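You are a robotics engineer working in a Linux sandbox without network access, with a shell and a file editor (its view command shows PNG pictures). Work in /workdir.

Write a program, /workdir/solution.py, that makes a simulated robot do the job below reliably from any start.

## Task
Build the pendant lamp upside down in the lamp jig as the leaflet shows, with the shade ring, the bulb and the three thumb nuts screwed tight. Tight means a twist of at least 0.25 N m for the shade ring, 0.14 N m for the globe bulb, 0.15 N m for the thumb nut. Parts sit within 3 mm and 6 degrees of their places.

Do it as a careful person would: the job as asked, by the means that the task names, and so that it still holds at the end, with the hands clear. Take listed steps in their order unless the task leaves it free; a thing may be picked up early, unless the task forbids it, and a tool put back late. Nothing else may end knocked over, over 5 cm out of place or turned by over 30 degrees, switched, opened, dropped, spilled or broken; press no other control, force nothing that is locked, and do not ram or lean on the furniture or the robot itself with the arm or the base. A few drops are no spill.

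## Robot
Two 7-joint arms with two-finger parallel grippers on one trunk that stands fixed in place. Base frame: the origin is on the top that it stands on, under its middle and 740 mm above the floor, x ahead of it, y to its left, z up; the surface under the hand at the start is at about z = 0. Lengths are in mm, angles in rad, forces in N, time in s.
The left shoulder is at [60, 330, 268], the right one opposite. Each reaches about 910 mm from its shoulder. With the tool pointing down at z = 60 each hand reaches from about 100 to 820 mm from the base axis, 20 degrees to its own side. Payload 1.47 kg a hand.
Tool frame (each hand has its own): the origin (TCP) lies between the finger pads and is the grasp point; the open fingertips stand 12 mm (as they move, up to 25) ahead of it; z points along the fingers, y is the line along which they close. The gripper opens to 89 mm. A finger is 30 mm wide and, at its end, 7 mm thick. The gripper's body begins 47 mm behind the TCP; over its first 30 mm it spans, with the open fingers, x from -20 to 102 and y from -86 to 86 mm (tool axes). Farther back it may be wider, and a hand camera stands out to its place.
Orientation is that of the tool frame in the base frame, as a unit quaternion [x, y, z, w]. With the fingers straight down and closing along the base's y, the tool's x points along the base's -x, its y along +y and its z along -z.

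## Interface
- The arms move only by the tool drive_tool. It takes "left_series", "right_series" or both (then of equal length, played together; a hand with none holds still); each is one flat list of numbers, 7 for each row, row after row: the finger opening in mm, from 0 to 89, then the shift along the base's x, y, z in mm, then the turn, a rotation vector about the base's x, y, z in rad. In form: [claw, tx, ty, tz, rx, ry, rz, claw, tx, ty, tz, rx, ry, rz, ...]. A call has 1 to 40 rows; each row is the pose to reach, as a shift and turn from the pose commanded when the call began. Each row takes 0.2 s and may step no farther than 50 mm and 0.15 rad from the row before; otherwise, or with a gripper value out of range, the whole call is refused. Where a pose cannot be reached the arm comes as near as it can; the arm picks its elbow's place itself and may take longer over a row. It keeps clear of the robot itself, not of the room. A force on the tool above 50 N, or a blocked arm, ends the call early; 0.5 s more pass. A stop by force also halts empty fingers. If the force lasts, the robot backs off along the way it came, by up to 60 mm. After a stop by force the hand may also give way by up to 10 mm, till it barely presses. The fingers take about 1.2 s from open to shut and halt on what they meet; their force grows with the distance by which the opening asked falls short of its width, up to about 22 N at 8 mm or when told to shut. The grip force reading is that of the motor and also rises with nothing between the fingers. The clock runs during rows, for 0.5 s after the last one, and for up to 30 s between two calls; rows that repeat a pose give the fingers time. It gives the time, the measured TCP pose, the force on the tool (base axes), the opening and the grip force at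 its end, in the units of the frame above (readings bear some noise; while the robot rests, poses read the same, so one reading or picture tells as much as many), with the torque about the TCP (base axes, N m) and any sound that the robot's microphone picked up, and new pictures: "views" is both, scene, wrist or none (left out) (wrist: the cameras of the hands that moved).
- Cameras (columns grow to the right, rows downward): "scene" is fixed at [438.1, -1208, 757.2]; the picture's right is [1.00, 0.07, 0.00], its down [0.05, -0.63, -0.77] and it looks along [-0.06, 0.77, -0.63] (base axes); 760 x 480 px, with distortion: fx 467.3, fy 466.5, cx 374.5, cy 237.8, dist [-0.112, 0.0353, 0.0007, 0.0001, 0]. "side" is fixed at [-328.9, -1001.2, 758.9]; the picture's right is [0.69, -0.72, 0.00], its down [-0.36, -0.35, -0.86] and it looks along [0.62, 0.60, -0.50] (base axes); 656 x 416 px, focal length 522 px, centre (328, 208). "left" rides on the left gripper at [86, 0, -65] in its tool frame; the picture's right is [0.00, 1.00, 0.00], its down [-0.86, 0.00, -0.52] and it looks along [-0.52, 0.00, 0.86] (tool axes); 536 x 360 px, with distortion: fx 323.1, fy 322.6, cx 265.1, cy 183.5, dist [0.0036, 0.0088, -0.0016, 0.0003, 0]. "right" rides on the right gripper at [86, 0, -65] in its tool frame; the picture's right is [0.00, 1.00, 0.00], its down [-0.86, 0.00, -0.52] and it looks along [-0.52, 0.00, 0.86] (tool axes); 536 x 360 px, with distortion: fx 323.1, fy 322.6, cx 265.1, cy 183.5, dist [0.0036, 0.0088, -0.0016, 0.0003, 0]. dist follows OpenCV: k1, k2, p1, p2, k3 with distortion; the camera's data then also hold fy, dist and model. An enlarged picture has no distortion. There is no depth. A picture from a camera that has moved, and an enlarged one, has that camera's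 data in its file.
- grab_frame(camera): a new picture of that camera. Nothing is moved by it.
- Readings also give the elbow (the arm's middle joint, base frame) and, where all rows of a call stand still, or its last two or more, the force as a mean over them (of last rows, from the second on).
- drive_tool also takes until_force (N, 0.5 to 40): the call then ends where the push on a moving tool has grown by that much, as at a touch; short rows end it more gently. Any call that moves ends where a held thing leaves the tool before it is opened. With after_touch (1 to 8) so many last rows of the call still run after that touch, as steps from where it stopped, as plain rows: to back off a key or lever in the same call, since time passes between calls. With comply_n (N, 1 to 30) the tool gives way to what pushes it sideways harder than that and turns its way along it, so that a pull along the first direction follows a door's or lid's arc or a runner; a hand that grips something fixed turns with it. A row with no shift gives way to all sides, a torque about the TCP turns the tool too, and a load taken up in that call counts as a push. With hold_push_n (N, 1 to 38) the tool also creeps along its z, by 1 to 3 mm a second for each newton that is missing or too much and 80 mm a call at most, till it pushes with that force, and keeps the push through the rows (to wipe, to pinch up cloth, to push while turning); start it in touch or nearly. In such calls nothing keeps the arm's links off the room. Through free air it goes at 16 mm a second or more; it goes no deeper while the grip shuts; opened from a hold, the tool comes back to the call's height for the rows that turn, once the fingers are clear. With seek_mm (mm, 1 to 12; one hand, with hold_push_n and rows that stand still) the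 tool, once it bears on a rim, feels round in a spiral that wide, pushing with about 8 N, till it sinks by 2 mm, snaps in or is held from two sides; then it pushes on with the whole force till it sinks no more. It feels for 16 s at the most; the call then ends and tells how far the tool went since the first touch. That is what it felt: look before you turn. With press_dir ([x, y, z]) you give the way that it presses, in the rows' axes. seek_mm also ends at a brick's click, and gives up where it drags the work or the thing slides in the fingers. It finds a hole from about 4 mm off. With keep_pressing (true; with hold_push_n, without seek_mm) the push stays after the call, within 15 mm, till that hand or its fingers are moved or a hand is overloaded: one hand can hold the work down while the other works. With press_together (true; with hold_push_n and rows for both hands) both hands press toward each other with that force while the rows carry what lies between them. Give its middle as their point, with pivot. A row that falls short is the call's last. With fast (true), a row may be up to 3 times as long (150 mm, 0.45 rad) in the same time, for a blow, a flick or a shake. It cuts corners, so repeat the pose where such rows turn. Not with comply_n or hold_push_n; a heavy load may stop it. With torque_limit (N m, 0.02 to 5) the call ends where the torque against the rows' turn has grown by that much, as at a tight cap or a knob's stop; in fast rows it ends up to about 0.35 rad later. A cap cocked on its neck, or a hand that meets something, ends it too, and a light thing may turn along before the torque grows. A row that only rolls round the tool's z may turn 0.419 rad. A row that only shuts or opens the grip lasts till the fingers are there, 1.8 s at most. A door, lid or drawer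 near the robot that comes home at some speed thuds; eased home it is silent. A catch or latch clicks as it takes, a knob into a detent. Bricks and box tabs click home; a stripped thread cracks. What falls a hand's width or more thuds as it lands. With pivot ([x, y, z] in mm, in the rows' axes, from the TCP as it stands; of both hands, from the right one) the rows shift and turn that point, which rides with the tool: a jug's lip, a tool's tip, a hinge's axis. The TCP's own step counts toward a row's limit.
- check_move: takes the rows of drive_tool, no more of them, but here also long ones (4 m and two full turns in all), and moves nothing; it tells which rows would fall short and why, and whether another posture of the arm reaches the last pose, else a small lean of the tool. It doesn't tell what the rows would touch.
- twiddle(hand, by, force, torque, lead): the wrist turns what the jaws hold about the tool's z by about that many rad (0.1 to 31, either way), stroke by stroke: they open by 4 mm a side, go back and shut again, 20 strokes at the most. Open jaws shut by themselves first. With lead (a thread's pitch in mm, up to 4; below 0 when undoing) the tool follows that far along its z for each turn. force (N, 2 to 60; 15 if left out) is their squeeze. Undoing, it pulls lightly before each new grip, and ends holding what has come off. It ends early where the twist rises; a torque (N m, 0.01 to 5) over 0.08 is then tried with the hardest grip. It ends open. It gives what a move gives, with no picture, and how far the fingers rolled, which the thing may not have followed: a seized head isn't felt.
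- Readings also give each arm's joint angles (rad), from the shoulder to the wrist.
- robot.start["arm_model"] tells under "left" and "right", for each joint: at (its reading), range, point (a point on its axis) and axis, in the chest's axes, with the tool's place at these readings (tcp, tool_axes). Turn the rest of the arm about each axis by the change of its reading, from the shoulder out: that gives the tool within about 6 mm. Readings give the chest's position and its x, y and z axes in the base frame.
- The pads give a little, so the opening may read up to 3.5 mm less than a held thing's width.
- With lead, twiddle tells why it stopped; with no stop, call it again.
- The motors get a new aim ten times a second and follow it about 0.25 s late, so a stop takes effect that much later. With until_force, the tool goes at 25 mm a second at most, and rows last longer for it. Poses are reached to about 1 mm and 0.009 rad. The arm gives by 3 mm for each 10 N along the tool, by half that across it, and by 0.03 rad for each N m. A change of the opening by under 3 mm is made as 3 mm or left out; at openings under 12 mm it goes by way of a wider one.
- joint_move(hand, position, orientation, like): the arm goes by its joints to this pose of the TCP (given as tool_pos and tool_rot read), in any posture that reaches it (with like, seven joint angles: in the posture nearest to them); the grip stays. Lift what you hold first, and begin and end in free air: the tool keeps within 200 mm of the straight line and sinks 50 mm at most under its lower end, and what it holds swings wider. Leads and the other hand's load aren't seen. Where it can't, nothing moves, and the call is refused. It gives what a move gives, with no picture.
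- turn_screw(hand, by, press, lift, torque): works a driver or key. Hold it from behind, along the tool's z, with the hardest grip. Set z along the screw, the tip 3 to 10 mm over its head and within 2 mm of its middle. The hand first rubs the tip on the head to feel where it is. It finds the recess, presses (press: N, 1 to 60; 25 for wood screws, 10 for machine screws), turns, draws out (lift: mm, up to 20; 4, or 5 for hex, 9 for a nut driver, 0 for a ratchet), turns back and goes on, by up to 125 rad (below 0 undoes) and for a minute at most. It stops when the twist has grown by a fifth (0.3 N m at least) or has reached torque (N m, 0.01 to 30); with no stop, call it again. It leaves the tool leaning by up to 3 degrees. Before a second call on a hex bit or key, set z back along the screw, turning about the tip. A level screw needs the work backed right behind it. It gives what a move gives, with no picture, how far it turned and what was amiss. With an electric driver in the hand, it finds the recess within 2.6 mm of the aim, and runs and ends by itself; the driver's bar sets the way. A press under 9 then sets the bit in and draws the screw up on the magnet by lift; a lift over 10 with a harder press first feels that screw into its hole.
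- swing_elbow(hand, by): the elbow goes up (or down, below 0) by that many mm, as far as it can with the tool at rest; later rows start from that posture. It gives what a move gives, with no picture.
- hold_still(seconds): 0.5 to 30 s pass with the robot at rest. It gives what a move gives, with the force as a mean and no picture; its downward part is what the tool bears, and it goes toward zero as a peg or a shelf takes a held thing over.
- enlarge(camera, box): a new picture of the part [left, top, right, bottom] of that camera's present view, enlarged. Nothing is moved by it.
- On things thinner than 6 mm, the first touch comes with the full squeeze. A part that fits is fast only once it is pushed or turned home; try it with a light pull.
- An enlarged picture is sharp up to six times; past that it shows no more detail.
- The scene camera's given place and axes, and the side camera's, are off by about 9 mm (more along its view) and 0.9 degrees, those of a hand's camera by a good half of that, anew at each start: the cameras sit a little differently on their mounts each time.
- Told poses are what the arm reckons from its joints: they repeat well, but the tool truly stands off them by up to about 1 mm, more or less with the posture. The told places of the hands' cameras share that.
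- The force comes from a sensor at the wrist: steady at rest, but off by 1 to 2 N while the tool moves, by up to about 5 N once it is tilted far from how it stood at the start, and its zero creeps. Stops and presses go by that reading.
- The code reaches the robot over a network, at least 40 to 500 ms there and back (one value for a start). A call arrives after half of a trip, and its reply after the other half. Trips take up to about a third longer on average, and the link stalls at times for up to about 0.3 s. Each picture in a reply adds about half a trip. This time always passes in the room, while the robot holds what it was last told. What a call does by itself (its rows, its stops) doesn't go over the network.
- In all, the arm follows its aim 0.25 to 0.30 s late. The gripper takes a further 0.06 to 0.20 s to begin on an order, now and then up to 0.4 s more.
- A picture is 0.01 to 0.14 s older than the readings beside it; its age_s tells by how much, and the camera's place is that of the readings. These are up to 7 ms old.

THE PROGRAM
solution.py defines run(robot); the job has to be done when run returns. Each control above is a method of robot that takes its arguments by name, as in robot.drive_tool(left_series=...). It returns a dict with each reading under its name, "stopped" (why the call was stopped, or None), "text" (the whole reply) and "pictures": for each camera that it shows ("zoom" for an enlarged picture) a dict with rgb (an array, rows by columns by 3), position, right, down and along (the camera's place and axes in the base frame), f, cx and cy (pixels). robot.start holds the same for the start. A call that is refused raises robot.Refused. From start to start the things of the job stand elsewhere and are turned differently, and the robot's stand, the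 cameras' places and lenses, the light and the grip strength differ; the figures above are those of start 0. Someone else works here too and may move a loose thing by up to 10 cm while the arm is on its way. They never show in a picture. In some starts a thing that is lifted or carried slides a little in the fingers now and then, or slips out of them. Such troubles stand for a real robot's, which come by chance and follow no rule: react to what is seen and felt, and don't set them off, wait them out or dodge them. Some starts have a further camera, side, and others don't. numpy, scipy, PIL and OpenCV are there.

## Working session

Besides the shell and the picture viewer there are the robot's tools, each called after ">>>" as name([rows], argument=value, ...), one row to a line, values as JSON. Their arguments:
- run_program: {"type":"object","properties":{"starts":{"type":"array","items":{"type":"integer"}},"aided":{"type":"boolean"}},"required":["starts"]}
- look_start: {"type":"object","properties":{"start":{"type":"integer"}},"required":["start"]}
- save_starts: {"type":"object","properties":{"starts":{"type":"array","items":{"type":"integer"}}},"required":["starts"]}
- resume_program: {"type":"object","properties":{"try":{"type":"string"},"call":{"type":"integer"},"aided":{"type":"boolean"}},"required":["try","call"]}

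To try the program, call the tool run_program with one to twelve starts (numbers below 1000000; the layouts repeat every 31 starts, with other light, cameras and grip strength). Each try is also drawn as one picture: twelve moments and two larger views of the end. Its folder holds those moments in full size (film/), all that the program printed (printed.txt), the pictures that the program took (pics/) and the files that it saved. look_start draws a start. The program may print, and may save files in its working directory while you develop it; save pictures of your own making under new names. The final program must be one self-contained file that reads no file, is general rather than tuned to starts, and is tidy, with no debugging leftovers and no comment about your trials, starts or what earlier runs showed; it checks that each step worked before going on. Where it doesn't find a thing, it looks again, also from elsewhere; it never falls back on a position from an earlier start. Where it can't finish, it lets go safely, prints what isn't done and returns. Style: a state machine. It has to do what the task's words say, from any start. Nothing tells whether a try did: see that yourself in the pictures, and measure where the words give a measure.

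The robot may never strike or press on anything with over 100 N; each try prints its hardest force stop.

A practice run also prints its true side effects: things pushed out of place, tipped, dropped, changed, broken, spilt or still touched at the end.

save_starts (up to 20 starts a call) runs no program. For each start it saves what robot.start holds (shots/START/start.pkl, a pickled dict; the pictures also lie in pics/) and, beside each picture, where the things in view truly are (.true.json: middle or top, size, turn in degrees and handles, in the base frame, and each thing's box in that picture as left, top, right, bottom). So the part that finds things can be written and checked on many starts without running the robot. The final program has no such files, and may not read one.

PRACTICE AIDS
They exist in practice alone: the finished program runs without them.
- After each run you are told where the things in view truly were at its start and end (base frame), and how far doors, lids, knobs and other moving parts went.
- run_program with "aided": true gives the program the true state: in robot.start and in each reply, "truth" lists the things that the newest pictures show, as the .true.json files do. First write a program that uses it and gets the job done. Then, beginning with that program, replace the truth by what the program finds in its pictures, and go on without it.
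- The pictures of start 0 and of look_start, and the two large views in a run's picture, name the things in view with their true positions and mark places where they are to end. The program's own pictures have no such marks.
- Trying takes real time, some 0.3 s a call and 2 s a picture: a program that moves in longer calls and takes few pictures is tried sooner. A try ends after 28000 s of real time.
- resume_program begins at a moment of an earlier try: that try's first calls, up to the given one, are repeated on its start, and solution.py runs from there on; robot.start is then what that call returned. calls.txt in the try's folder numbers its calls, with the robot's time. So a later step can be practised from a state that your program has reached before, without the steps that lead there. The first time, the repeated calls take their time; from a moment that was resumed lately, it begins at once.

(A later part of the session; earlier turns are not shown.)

View /workdir/runs/032_start3/film.png

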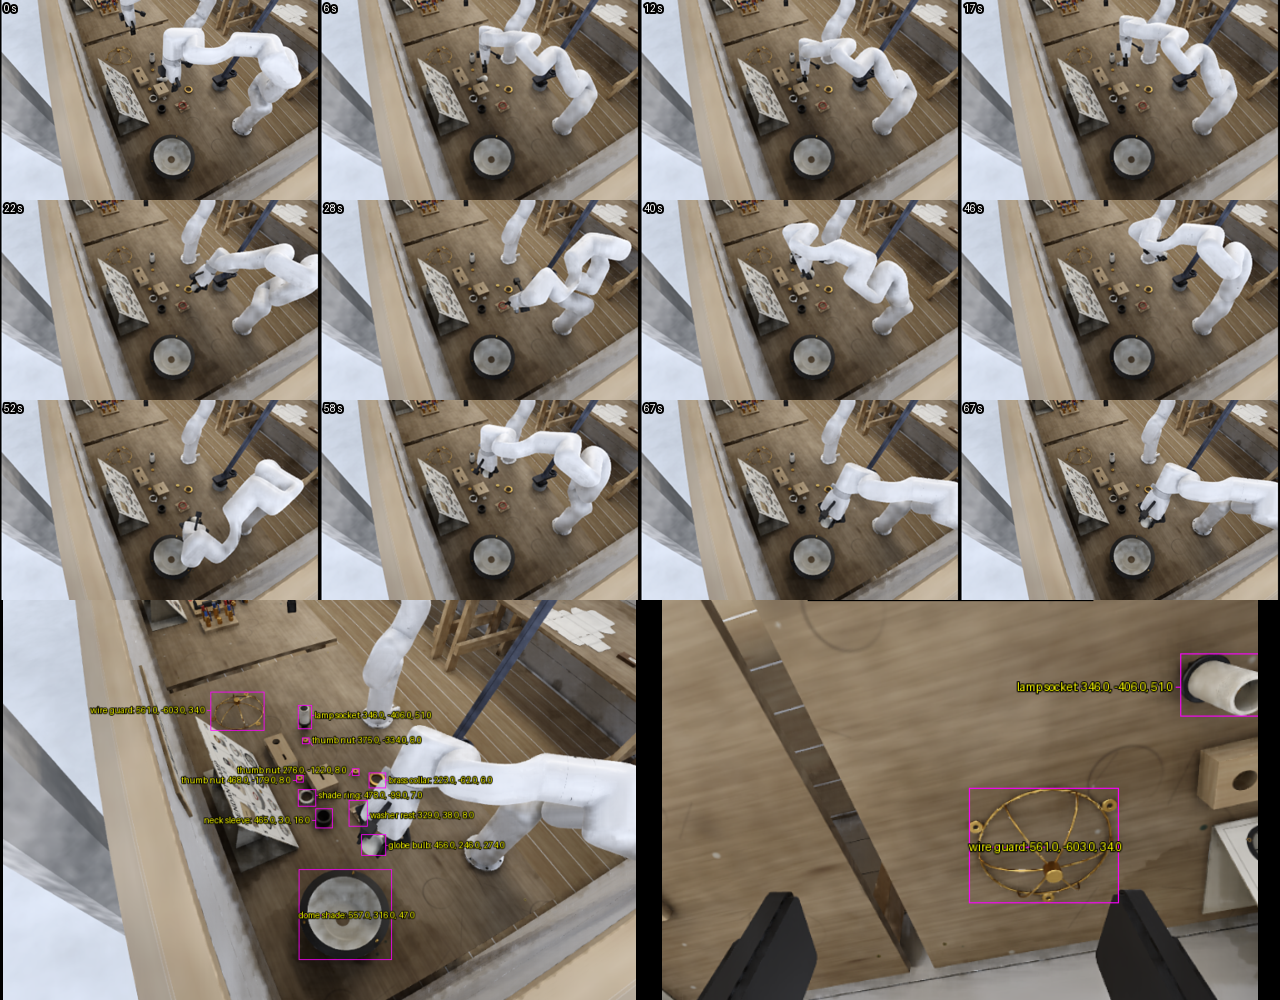

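```bash
cd /workdir; ls; ls dev dev/src; wc -l dev/src/*.py
```

```text
__pycache__
dev
lay.py
lay.txt
mont.py
pics
runs
shots
solution.py
start0
dev:
ba.py
base.py
cal007.pkl
cal_tubes.py
calib.py
dl.py
dry.py
dryall.sh
e1.py
e10.py
e11.py
e12.py
e13.py
e2.py
e3.py
e4.py
e5.py
e6.py
e7.py
e8.py
e9.py
ed.py
ev1.py
ev2.py
ev3.py
ev4.py
fake.py
few.py
fing.py
fing2.py
g1.py
g2.py
kin0.py
lg.sh
mk.sh
rig.py
rig_old.py
rj.py
smoke.py
src
t1.py
t2.py
t3.py
t4.py
t5.py
t6.py
t7.py
t8.py
t9.py
t_kin.py
var.py
x.py

dev/src:
10_geometry.py
15_shapes.py
20_picture.py
25_mount.py
30_finding.py
40_chain.py
45_bench.py
50_arm.py
60_plans.py
70_scout.py
90_job.py
  263 dev/src/10_geometry.py
   60 dev/src/15_shapes.py
  153 dev/src/20_picture.py
   60 dev/src/25_mount.py
  160 dev/src/30_finding.py
  114 dev/src/40_chain.py
   72 dev/src/45_bench.py
  350 dev/src/50_arm.py
  241 dev/src/60_plans.py
  103 dev/src/70_scout.py
  340 dev/src/90_job.py
 1916 total
```

```bash
cd /workdir/dev; cat src/40_chain.py src/45_bench.py src/50_arm.py
```

```text
# ---------------------------------------------------------------------------
# Kinematics and the bulk of an arm
# ---------------------------------------------------------------------------

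WIDE = 88.8
LINK_BALLS = 10


def tip_reach(opening):
    """How far the fingertips stand ahead of the TCP; the fingers ride on 55 mm links."""
    return 11.0 + np.sqrt(55.0 ** 2 - (35.5 - (WIDE - opening) / 2) ** 2) - 42.0


def finger_solids(opening):
    half, tip = opening / 2, tip_reach(opening)
    return [Slab((-15.5, side * half, tip - back), (15.5, side * (half + thick), tip - front))
            for side in (1, -1) for thick, front, back in ((7.3, 0, 16), (13, 16, 40), (30, 40, 75))]


@cache
def hand_balls(opening):
    """Balls (x, y, z, radius) in the tool frame that fill the fingers, the body and the camera."""
    half, tip = opening / 2, tip_reach(opening)
    balls = [(x, side * (half + out), tip - back, radius) for side in (1, -1)
             for out, back, radius, span in ((3.6, 3.6, 3.7, 12.5), (3.6, 10, 3.7, 12.5), (6, 20, 6.5, 9.5),
                                             (6, 32, 7, 9), (11, 46, 10, 8), (26, 61, 13, 6))
             for x in np.linspace(-span, span, 5 if radius < 5 else 3)]
    balls += [(0, y, -68, 21) for y in (-30, 0, 30)] + [(0, y, -95, 30) for y in (-28, 28)]
    balls += [(0, 0, -125, 43), (0, 0, -165, 46), (55, 0, -100, 10), (72, 0, -88, 10), (-43, 0, -92, 19)]
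    balls += [(x, y, z, 13) for y in (-9, 9) for x, z in ((86, -67), (93, -80))]
    return np.array(balls, float)


class Chain:
    """Kinematics of one arm; every method takes a batch of joint vectors."""

    def __init__(self, model, chest):
        self.limits = np.array(model['range'])
        self.zero = np.array(model['at'])
        self.axes = unit(np.array(model['axis']) @ chest.R.T)
        self.points = chest(model['point'])
        self.tcp = chest(model['tcp'])
        self.tool = turn(turn_vector(chest.R @ np.array(model['tool_axes']).T))
        self.crosses = [np.cross(axis, np.eye(3)).T for axis in self.axes]
        self.shoulder = self.points[1]

    def forward(self, q):
        """Tool places, tool axes, joint places and joint axes."""
        q = np.atleast_2d(q) - self.zero
        R, shift = np.tile(np.eye(3), (len(q), 1, 1)), np.zeros((len(q), 3))
        points, axes = [], []
        for i, cross in enumerate(self.crosses):
            points.append(R @ self.points[i] + shift)
            axes.append(R @ self.axes[i])
            angle = q[:, i, None, None]
            R = R @ (np.eye(3) + np.sin(angle) * cross + (1 - np.cos(angle)) * (cross @ cross))
            shift = points[-1] - R @ self.points[i]
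        return R @ self.tcp + shift, R @ self.tool, np.stack(points, 1), np.stack(axes, 1)

    def solve(self, q, p, R, free, roll=True, rounds=30):
        """Least joint motion toward the poses; gives the joints and which of them arrived."""
        q = np.array(q, float)
        for _ in range(rounds):
            place, frame, points, axes = self.forward(q)
            if roll:
                spin, spins = turn_vector(R @ frame.transpose(0, 2, 1)), axes
            else:
                along = frame[:, :, 2]
                spin = np.cross(along, R[..., 2])
                spins = axes - along[:, None] * (axes * along[:, None]).sum(-1, keepdims=True)
            error = np.hstack([p - place, 300 * spin])
            miss = np.linalg.norm(error, axis=1)
            if miss.max() < 0.05:
                break
            J = np.concatenate([np.cross(axes, place[:, None] - points), 300 * spins], 2)[:, free]
            normal = J @ J.transpose(0, 2, 1) + 40 * np.eye(len(free))
            step = np.linalg.solve(normal, J @ error[..., None])[..., 0]
            q[:, free] += step / np.maximum(1, np.abs(step).max(1, keepdims=True) / 0.5)
        return q, (miss < 0.5) & ((frame[:, :, 2] * R[..., 2]).sum(-1) > 0)

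    def postures(self, p, R):
        """Postures over a range of elbow swings that point the tool as asked, its roll aside."""
        sense = self.axes[0, 2]
        bearing = np.arctan2(p[1] - self.shoulder[1], p[0] - self.shoulder[0])
        bends = (0.0,) if R[2, 2] < -0.95 else (0.0, 1.3, -1.3)
        seeds = [(sense * bearing - 0.8 * swivel, -0.2, swivel, 2.0, bend, 1.3, 0.0)
                 for swivel in np.linspace(-1.25, 1.25, 11) for bend in bends]
        q, arrived = self.solve(seeds, p, R, [0, 1, 3, 4, 5], roll=False)
        q[:, [0, 4]] = wrap(q[:, [0, 4]])
        q = q[arrived & (self.slack(q)[:, :6].min(1) > 0.06)]
        return q[np.unique(np.round(q, 1), axis=0, return_index=True)[1]]

    def rolled(self, q, R):
        """The same postures with the last joint set so that the tool has the axes R."""
        _, frame, _, axes = self.forward(q)
        q = q.copy()
        sine = (np.cross(frame[:, :, 0], R[:, 0]) * axes[:, 6]).sum(1)
        q[:, 6] = wrap(q[:, 6] + np.arctan2(sine, frame[:, :, 0] @ R[:, 0]))
        return q

    def slack(self, q):
        return np.minimum(q - self.limits[:, 0], self.limits[:, 1] - q)

    def link_balls(self, q):
        """Centres (posture, ball, 3) and radii of balls that fill the links."""
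        place, frame, points, axes = self.forward(q)
        shoulder, elbow, wrist = points[:, 1], points[:, 3], points[:, 4]
        forearm = axes[:, 4] * np.sign(((wrist - elbow) * axes[:, 4]).sum(1, keepdims=True))
        centres = [shoulder + (points[:, 2] - shoulder) * t for t in (0.35, 0.7)] + [elbow]
        centres += [wrist - forearm * back for back in (320, 240, 160, 80, 0)]
        centres += [place - frame[:, :, 2] * back for back in (247, 200)]
        return np.stack(centres, 1), np.array([75, 70, 85, 70, 55, 55, 60, 70, 62, 50], float)


# ---------------------------------------------------------------------------
# The bench, as far as it is known
# ---------------------------------------------------------------------------

def mast_distance(points):
    foot = np.hypot(np.maximum(np.hypot(points[..., 0], points[..., 1]) - 65, 0), np.maximum(points[..., 2] - 140, 0))
    return np.minimum(foot, np.hypot(points[..., 0] + 20, points[..., 1]) - 35)


def column_distance(points, shoulder):
    return np.hypot(np.hypot(points[..., 0] - shoulder[0], points[..., 1] - shoulder[1]),
                    np.maximum(points[..., 2] - shoulder[2], 0)) - np.where(points[..., 2] > 140, 122, 70)


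class Bench:
    """The things that have been seen, and bounds within which the room is known to be free."""

    def __init__(self):
        self.things, self.shoulders = [], []
        self.left_bound, self.front_bound = 520.0, 650.0

    def all(self, kind):
        return [thing for thing in self.things if thing.kind == kind]

    def one(self, kind):
        return next(iter(self.all(kind)), None)

    def besides(self, *things):
        return [thing for thing in self.things if thing not in things]

    def add(self, thing):
        self.things.append(thing)
        self.left_bound = max(self.left_bound, thing.middle[1] + 190)
        if thing.kind == 'leaflet':
            self.front_bound = thing.pose.p[0] + 200

    def distance(self, points, ignore=(), most=130.0):
        """Distance to the nearest thing, up to this much."""
        flat = points.reshape(-1, 3)
        distance, low, high = np.full(len(flat), most), flat.min(0), flat.max(0)
        for thing in self.besides(*ignore):
            middle, reach = thing.middle, thing.shape.extent + most
            if np.linalg.norm(middle - np.clip(middle, low, high)) < reach:
                near = np.flatnonzero((flat - middle) ** 2 @ np.ones(3) < reach ** 2)
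                distance[near] = np.minimum(distance[near], thing.distance(flat[near]))
        return distance.reshape(points.shape[:-1])

    def wall_distance(self, points):
        return np.minimum(self.left_bound - points[..., 1], self.front_bound - points[..., 0])

    def open_top(self, points):
        """Which points of the table top are taken neither by the robot nor by the leaflet."""
        free = np.min([mast_distance(points), *(column_distance(points, shoulder) for shoulder in self.shoulders)], 0) > 10
        for leaflet in self.all('leaflet'):
            ahead, aside, _ = np.moveaxis(leaflet.pose.inverse()(points), -1, 0)
            free &= ahead < np.where(np.abs(aside) < 215, 30, 150)
        return free


@contextmanager
def imagining(poses):
    """Lets things have other poses for a while."""
    real = {thing: thing.pose for thing in poses}
    try:
        for thing, pose in poses.items():
            thing.pose = pose
        yield
    finally:
        for thing, pose in real.items():
            thing.pose = pose


# ---------------------------------------------------------------------------
# One arm: readings, straight moves, planned travel
# ---------------------------------------------------------------------------

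YAWS = around(24)
TOUCH, HOVER = 4.0, 80.0


class Trouble(Exception):
    """A step did not work as planned."""


class Approach(NamedTuple):
    """A goal for the tool, the pose from which it is driven to, and the posture there."""
    cost: float
    goal: Pose
    hover: Pose
    joints: np.ndarray


class Link:
    """The robot, with its newest readings."""

    def __init__(self, robot):
        self.robot, self.reading = robot, dict(robot.start)

    def call(self, control, **arguments):
        try:
            reply = getattr(self.robot, control)(**arguments)
        except self.robot.Refused as refusal:
            return {'stopped': f'refused: {refusal}'}
        if 'left_tool_pos' in reply:
            self.reading = reply
        return reply


class Arm:
    def __init__(self, link, side, bench):
        self.link, self.side, self.bench, self.eye = link, side, bench, Eye()
        chest = Pose(link.reading['chest position'], np.array(link.reading['chest axes']).T)
        self.chain = Chain(link.reading['arm_model'][side], chest)
        bench.shoulders.append(self.chain.shoulder)
        self.opening = min(89.0, self.gap)
        self.other = self.load = self.grasp = None
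        self.parked, self.barred, self.known_postures = False, [], {}

    def read(self, name):
        return np.array(self.link.reading[f'{self.side}_{name}'], float)

    @property
    def pose(self):
        return Pose(self.read('tool_pos'), Rotation.from_quat(self.read('tool_rot')).as_matrix())

    @property
    def joints(self):
        return self.read('joint angles')

    @property
    def gap(self):
        return float(self.read('finger_gap'))

    def look(self):
        reply = self.link.call('grab_frame', camera=self.side)
        self.expect(reply.get('stopped'))
        return Picture(reply['pictures'][self.side], self.pose.p, self.gap, self.eye)

    # -- straight moves

    def expect(self, stopped):
        """Raises unless the call ran to its end."""
        if stopped:
            raise Trouble(stopped)

    def act(self, control, **arguments):
        """Makes a call that moves this arm; gives why it was stopped, if it was."""
        self.parked = False
        stopped = self.link.call(control, **arguments)['stopped']
        if self.load is not None:
            self.load.pose = self.pose * self.grasp
        return stopped

    def play(self, rows, **options):
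        """Plays rows of (shift, turn vector) at the present opening."""
        series = [float(value) for shift, spin in rows for value in (self.opening, *shift, *spin)]
        return self.act('drive_tool', **{self.side + '_series': series}, **options)

    def shift(self, by, spin=(0, 0, 0), step=40.0, rest=0, **options):
        by, spin = np.array(by, float), np.array(spin, float)
        count = int(np.clip(np.ceil(max(np.linalg.norm(by) / step, np.linalg.norm(spin) / 0.14)), 1, 40 - rest))
        shares = np.minimum(np.arange(1, count + rest + 1) / count, 1)
        return self.play([(by * share, spin * share) for share in shares], **options)

    def drive(self, goal, **options):
        return self.shift(goal.p - self.pose.p, turn_vector(goal.R @ self.pose.R.T), **options)

    def settle(self, goal):
        """Drives to the goal and takes up what the arm misses it by."""
        for _ in range(3):
            self.expect(self.drive(goal, step=20))
            if np.linalg.norm(goal.p - self.pose.p) + 60 * np.linalg.norm(turn_vector(goal.R @ self.pose.R.T)) < 0.6:
                break

    def feel(self, goal, direction, step):
        """Creeps along the line to the goal till something bears on the tool; gives how far short it ended."""
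        unloaded, short = self.read('force'), (goal.p - self.pose.p) @ direction
        for _ in range(20):
            remainder, before = max(short - 12 * step, 0), short
            stopped = self.drive(goal.shifted(-direction * remainder), step=step, until_force=TOUCH)
            if stopped and 'as much as was asked' not in stopped:
                raise Trouble(stopped)
            short = (goal.p - self.pose.p) @ direction
            if before - short < 0.8 or not (stopped or remainder) or (unloaded - self.read('force')) @ direction > 2.2:
                break
        return short

    def set_opening(self, opening):
        opening = float(np.clip(opening, 0, 89))
        if abs(opening - self.gap) > 2 or abs(opening - self.opening) > 2:
            self.opening = opening
            self.shift((0, 0, 0), rest=1)

    def take(self, thing):
        self.load, self.grasp = thing, self.pose.inverse() * thing.pose

    def holds(self):
        return self.load is not None and self.gap > self.opening + 3.5

    def let_go(self, opening):
        """Opens the fingers and draws them back from what they held."""
        self.load = None
        self.set_opening(opening)
        if self.pose.p[2] < 290:
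            self.expect(self.shift(-HOVER * self.pose.axis, step=20))

    # -- clearance

    def balls(self):
        """The balls of the hand, and the corners of its load."""
        if self.load is None:
            return hand_balls(self.gap)
        hull = self.grasp(self.load.shape.hull)
        return np.vstack([hand_balls(self.gap), np.column_stack([hull, np.zeros(len(hull))])])

    def bulk(self, q, balls):
        """Centres and radii of the balls of the links and, after them, of the hand, in these postures."""
        place, frame, _, _ = self.chain.forward(q)
        links, radii = self.chain.link_balls(q)
        return np.hstack([links, balls[:, :3] @ frame.transpose(0, 2, 1) + place[:, None]]), np.append(radii, balls[:, 3])

    def arm_room(self, q, balls, ignore=(), mind_other=False):
        """Least clearance, in each posture, of the links from things and of the whole arm from walls and robot."""
        centres, radii = self.bulk(q, balls[(balls[:, 3] > 8) | (balls[:, 3] == 0)])
        free = np.min([self.bench.wall_distance(centres), mast_distance(centres),
                       column_distance(centres, self.other.chain.shoulder)], 0)
        links, wrist = centres[:, :LINK_BALLS], LINK_BALLS - 3
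        free[:, wrist:] = np.minimum(free[:, wrist:], column_distance(centres[:, wrist:], self.chain.shoulder))
        free[:, :LINK_BALLS] = np.min([free[:, :LINK_BALLS], self.bench.distance(links, ignore), links[..., 2]], 0)
        if mind_other:
            far, far_radii = self.other.bulk(self.other.joints, self.other.balls())
            free = np.minimum(free, (np.linalg.norm(centres[:, :, None] - far[0], axis=-1) - far_radii).min(2))
        return (free - radii).min(1)

    def hand_room(self, goal, hover, openings, ignore):
        """Least clearance of the hand at the goal, on its way back or up from there, and above the hover."""
        balls = np.vstack([hand_balls(opening) for opening in openings])
        centres, radii = goal(balls[:, :3]), balls[:, 3]
        if (centres[:, 2] - radii - 8 * (radii > 8)).min() < -1.5:
            return -np.inf
        ways = np.array([-goal.axis * d for d in (0, 12, 28, 48, 70)] + [Z * 20, Z * 45]
                        + [hover.p - goal.p + Z * d for d in (0, 25, 50, 75, 100)])
        return (self.bench.distance(centres + ways[:, None], ignore, 64.0) - radii - 4 * (radii > 8)).min()

    # -- postures

    def postures(self, goal, ignore=()):
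        """(cost, joints) of the postures that reach the goal, best first."""
        key = (*np.round(goal.p / 4), *np.round(goal.axis * 40))
        if key not in self.known_postures:
            self.known_postures[key] = self.chain.postures(goal.p, goal.R)
        if not len(self.known_postures[key]):
            return []
        q = self.chain.rolled(self.known_postures[key], goal.R)
        free, slack = self.arm_room(q, hand_balls(60), ignore), self.chain.slack(q)
        cost = (0.5 * q[:, 2] ** 2 + 0.05 * np.abs(q - self.joints).sum(1) + np.maximum(0, 40 - free) / 20
                + 6 * np.maximum(0, 0.45 - slack[:, 6]) + 6 * np.maximum(0, 0.25 - slack[:, :6].min(1))
                + 4 * np.maximum(0, 1.3 - q[:, 3]) + 3 * np.clip(0.35 - q[:, 5], 0, 0.5))
        usable = (free > 0) & (slack.min(1) > 0.08) & (q[:, 3] > 0.5)
        return [(cost[k], q[k]) for k in np.argsort(cost) if usable[k]]

    def follow(self, q, goal):
        """The joints that a straight move from q to the goal would end in, or None."""
        place, frame, _, _ = self.chain.forward(q)
        spin = turn_vector(goal.R @ frame[0].T)
        count = int(max(1, np.linalg.norm(goal.p - place[0]) / 50, np.linalg.norm(spin) / 0.2))
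        q = np.atleast_2d(q)
        for share in np.arange(1, count + 1) / count:
            q, arrived = self.chain.solve(q, place[0] + (goal.p - place[0]) * share, turn(spin * share) @ frame[0],
                                          list(range(7)), rounds=8)
            if not arrived[0] or self.chain.slack(q).min() < -0.02 or q[0, 3] < 0.42:
                return None
        return q[0]

    def is_barred(self, goal):
        return any(np.linalg.norm(goal.p - bar.p) < 5 and np.allclose(goal.R, bar.R, atol=0.4) and goal.axis @ bar.axis > 0.99
                   for bar in self.barred)

    def approaches(self, goals, back=0.0, up=0.0, openings=(), ignore=(), enough=24):
        """Yields the ways to these (cost, goal), best first, each from a hover that far back or up."""
        rated = []
        for cost, goal in goals:
            hover = goal.shifted(up * Z - back * goal.axis)
            room = self.hand_room(goal, hover, openings, ignore) if openings else 99
            if room > 0.5 and not self.is_barred(goal):
                rated.append((cost + max(0, 14 - room) / 4, goal, hover))
        rated.sort(key=lambda way: way[0])
        for first in range(0, len(rated), enough):
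            ways = [(cost + more, goal, hover, q) for cost, goal, hover in rated[first:first + enough]
                    for more, q in self.postures(goal, ignore)[:2]]
            for cost, goal, hover, q in sorted(ways, key=lambda way: way[0]):
                q = self.follow(q, hover)
                if q is not None and self.arm_room(q, hand_balls(60), ignore)[0] > 0:
                    yield Approach(cost, goal, hover, q)

    # -- travel

    def clearances(self, q):
        """In each posture: the room of hand and load among the things, and that of the arm in the room."""
        balls = self.balls()
        centres, radii = self.bulk(q, balls)
        centres, radii = centres[:, LINK_BALLS:], radii[LINK_BALLS:]
        room = (np.minimum(self.bench.distance(centres, [self.load]), centres[..., 2]) - radii).min(1)
        return room, self.arm_room(q, balls, [self.load], mind_other=True)

    def can_swing(self, start, end):
        """Whether a move by the joints stays near the straight line, clear of all, and the shade about level."""
        shares = np.linspace(0, 1, int(4 + np.abs(end - start).max() / 0.04))[:, None]
        q = start + (end - start) * shares
        place, frame, _, _ = self.chain.forward(q)
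        if np.linalg.norm(place - place[0] - (place[-1] - place[0]) * shares, axis=1).max() > 190:
            return False
        if place[:, 2].min() < place[[0, -1], 2].min() - 45:
            return False
        if self.load is not None and self.load.kind == 'shade' and (frame @ self.grasp.axis)[:, 2].min() < np.cos(0.4):
            return False
        room, free = self.clearances(q)
        return room.min() > 20 and free.min() > min(10, free[0] - 3, max(free[-1] - 3, 0))

    def ascent(self, pose, q, aside=0 * Z):
        """The poses and joints on a way aside and then straight up, for as far as it is free."""
        corner = pose.shifted(aside)
        poses = [pose.shifted(d * unit(aside)) for d in np.arange(0, np.linalg.norm(aside), 15)]
        first, joints = len(poses), []
        poses += [corner.shifted(Z * d) for d in np.arange(0, max(420 - corner.p[2], 1), 15)]
        for pose in poses:
            q = self.follow(q, pose) if joints else q
            if q is None:
                break
            joints.append(q)
        room, free = self.clearances(np.array(joints))
        blocked = (room < min(3, room[0] - 1.5)) | (free < min(0, free[0] - 3))
        return list(zip(poses, joints))[first:blocked.argmax() if blocked.any() else None]

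    def waypoints(self, *poses):
        """Postures high up, in front of the shoulder and toward these poses, by way of which a swing may go."""
        shoulder, found = self.chain.shoulder * (X + Y), []
        for pose, place in product(poses, [shoulder + 400 * X, *(pose.p * (X + Y) for pose in poses)]):
            reach = np.clip(flat_distance(place, shoulder), 330, 520)
            q = self.chain.postures(shoulder + reach * unit(place - shoulder) + 350 * Z, pose.R)
            found += list(self.chain.rolled(q, pose.R)) if len(q) else []
        return sorted((q for q in found if self.chain.slack(q).min() > 0.08), key=lambda q: abs(q[2]) + abs(q[4]) / 2)[:24]

    def route(self, goal, q):
        """The lowest way to the goal: (straight legs, postures to swing to, the pose that those end in)."""
        def stage(stages, height):
            return next((stage for stage in stages if stage[0].p[2] >= height), stages[-1])

        def ways_up(asides):
            return [stages for stages in (self.ascent(self.pose, self.joints, aside) for aside in asides) if stages]

        descent, ascents = self.ascent(goal, q), ways_up(np.outer((0, 45, 90), -self.pose.axis))
        if all(stages[-1][0].p[2] < 240 for stages in ascents):
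            ascents += sorted(ways_up(60 * heading(around(8))), key=lambda stages: -len(stages))[:3]
        for stages in ascents:
            for height in np.arange(min(stages[0][0].p[2], goal.p[2]), 420, 15):
                (up, start), (over, end) = stage(stages, height), stage(descent, height)
                if self.can_swing(start, end):
                    return [stages[0][0], up], [end], over
        waypoints = self.waypoints(self.pose, goal)
        for stages, height in product(ascents, (260, 340, 420)):
            (up, start), (over, end) = stage(stages, height), stage(descent, height)
            firsts = [way for way in waypoints if self.can_swing(start, way)][:6]
            lasts = [way for way in waypoints if firsts and self.can_swing(way, end)][:6]
            for first, last in sorted(product(firsts, lasts), key=lambda pair: pair[0] is not pair[1]):
                if first is last or self.can_swing(first, last):
                    return [stages[0][0], up], [first, end] if first is last else [first, last, end], over
        return None

    def swing_to(self, pose, q):
        return self.act('joint_move', hand=self.side, position=pose.p.tolist(), like=q.tolist(),
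                        orientation=Rotation.from_matrix(pose.R).as_quat().tolist())

    def travel(self, approach):
        """Brings the tool to the approach's hover; False if there is no way."""
        route = self.route(approach.hover, approach.joints)
        if route is None:
            return False
        legs, stops, over = route
        for leg in legs:
            if np.linalg.norm(leg.p - self.pose.p) > 3:
                self.expect(self.drive(leg))
        for stop in stops:
            place, frame, _, _ = self.chain.forward(stop)
            stopped = self.swing_to(over if stop is stops[-1] else Pose(place[0], frame[0]), stop)
            if stopped and stopped.startswith('refused'):
                return False
            self.expect(stopped)
        if over.p[2] > approach.hover.p[2] + 2:
            self.expect(self.drive(approach.hover))
        return np.linalg.norm(self.pose.p - approach.hover.p) < 6

    def go(self, approaches):
        """Travels to the first of the approaches that can be got to."""
        for approach in islice(approaches, 8):
            if self.travel(approach):
                return approach
        raise Trouble(f'the {self.side} hand finds no way')

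    def go_above(self, place):
        return self.go(self.approaches([(0, tool_down(place, yaw)) for yaw in YAWS]))

    def look_around(self, place):
        """Four pictures from above the place, a quarter turn apart."""
        self.set_opening(89)
        self.go_above(place)
        q, pose, pictures = self.joints, self.pose, []
        sense = self.chain.forward(q)[3][0, 6, 2]
        for roll in np.array([-2.36, -0.79, 0.79, 2.36]) * (1 if q[6] < 0 else -1):
            self.expect(self.swing_to(pose.turned(turn(Z * (roll - q[6]) * sense)), np.append(q[:6], roll)))
            pictures.append(self.look())
        return pictures

    def park(self):
        """Out of the other arm's way, as far to its own side as the room allows."""
        if not self.parked:
            shoulder = self.chain.shoulder
            places = [shoulder * (X + Y) + 400 * heading(b * np.sign(shoulder[1])) + 370 * Z for b in (1.0, 0.55, 0.05)]
            self.go(self.approaches([(3 * k, tool_down(place, yaw)) for k, place in enumerate(places) for yaw in YAWS]))
            self.parked = True
```

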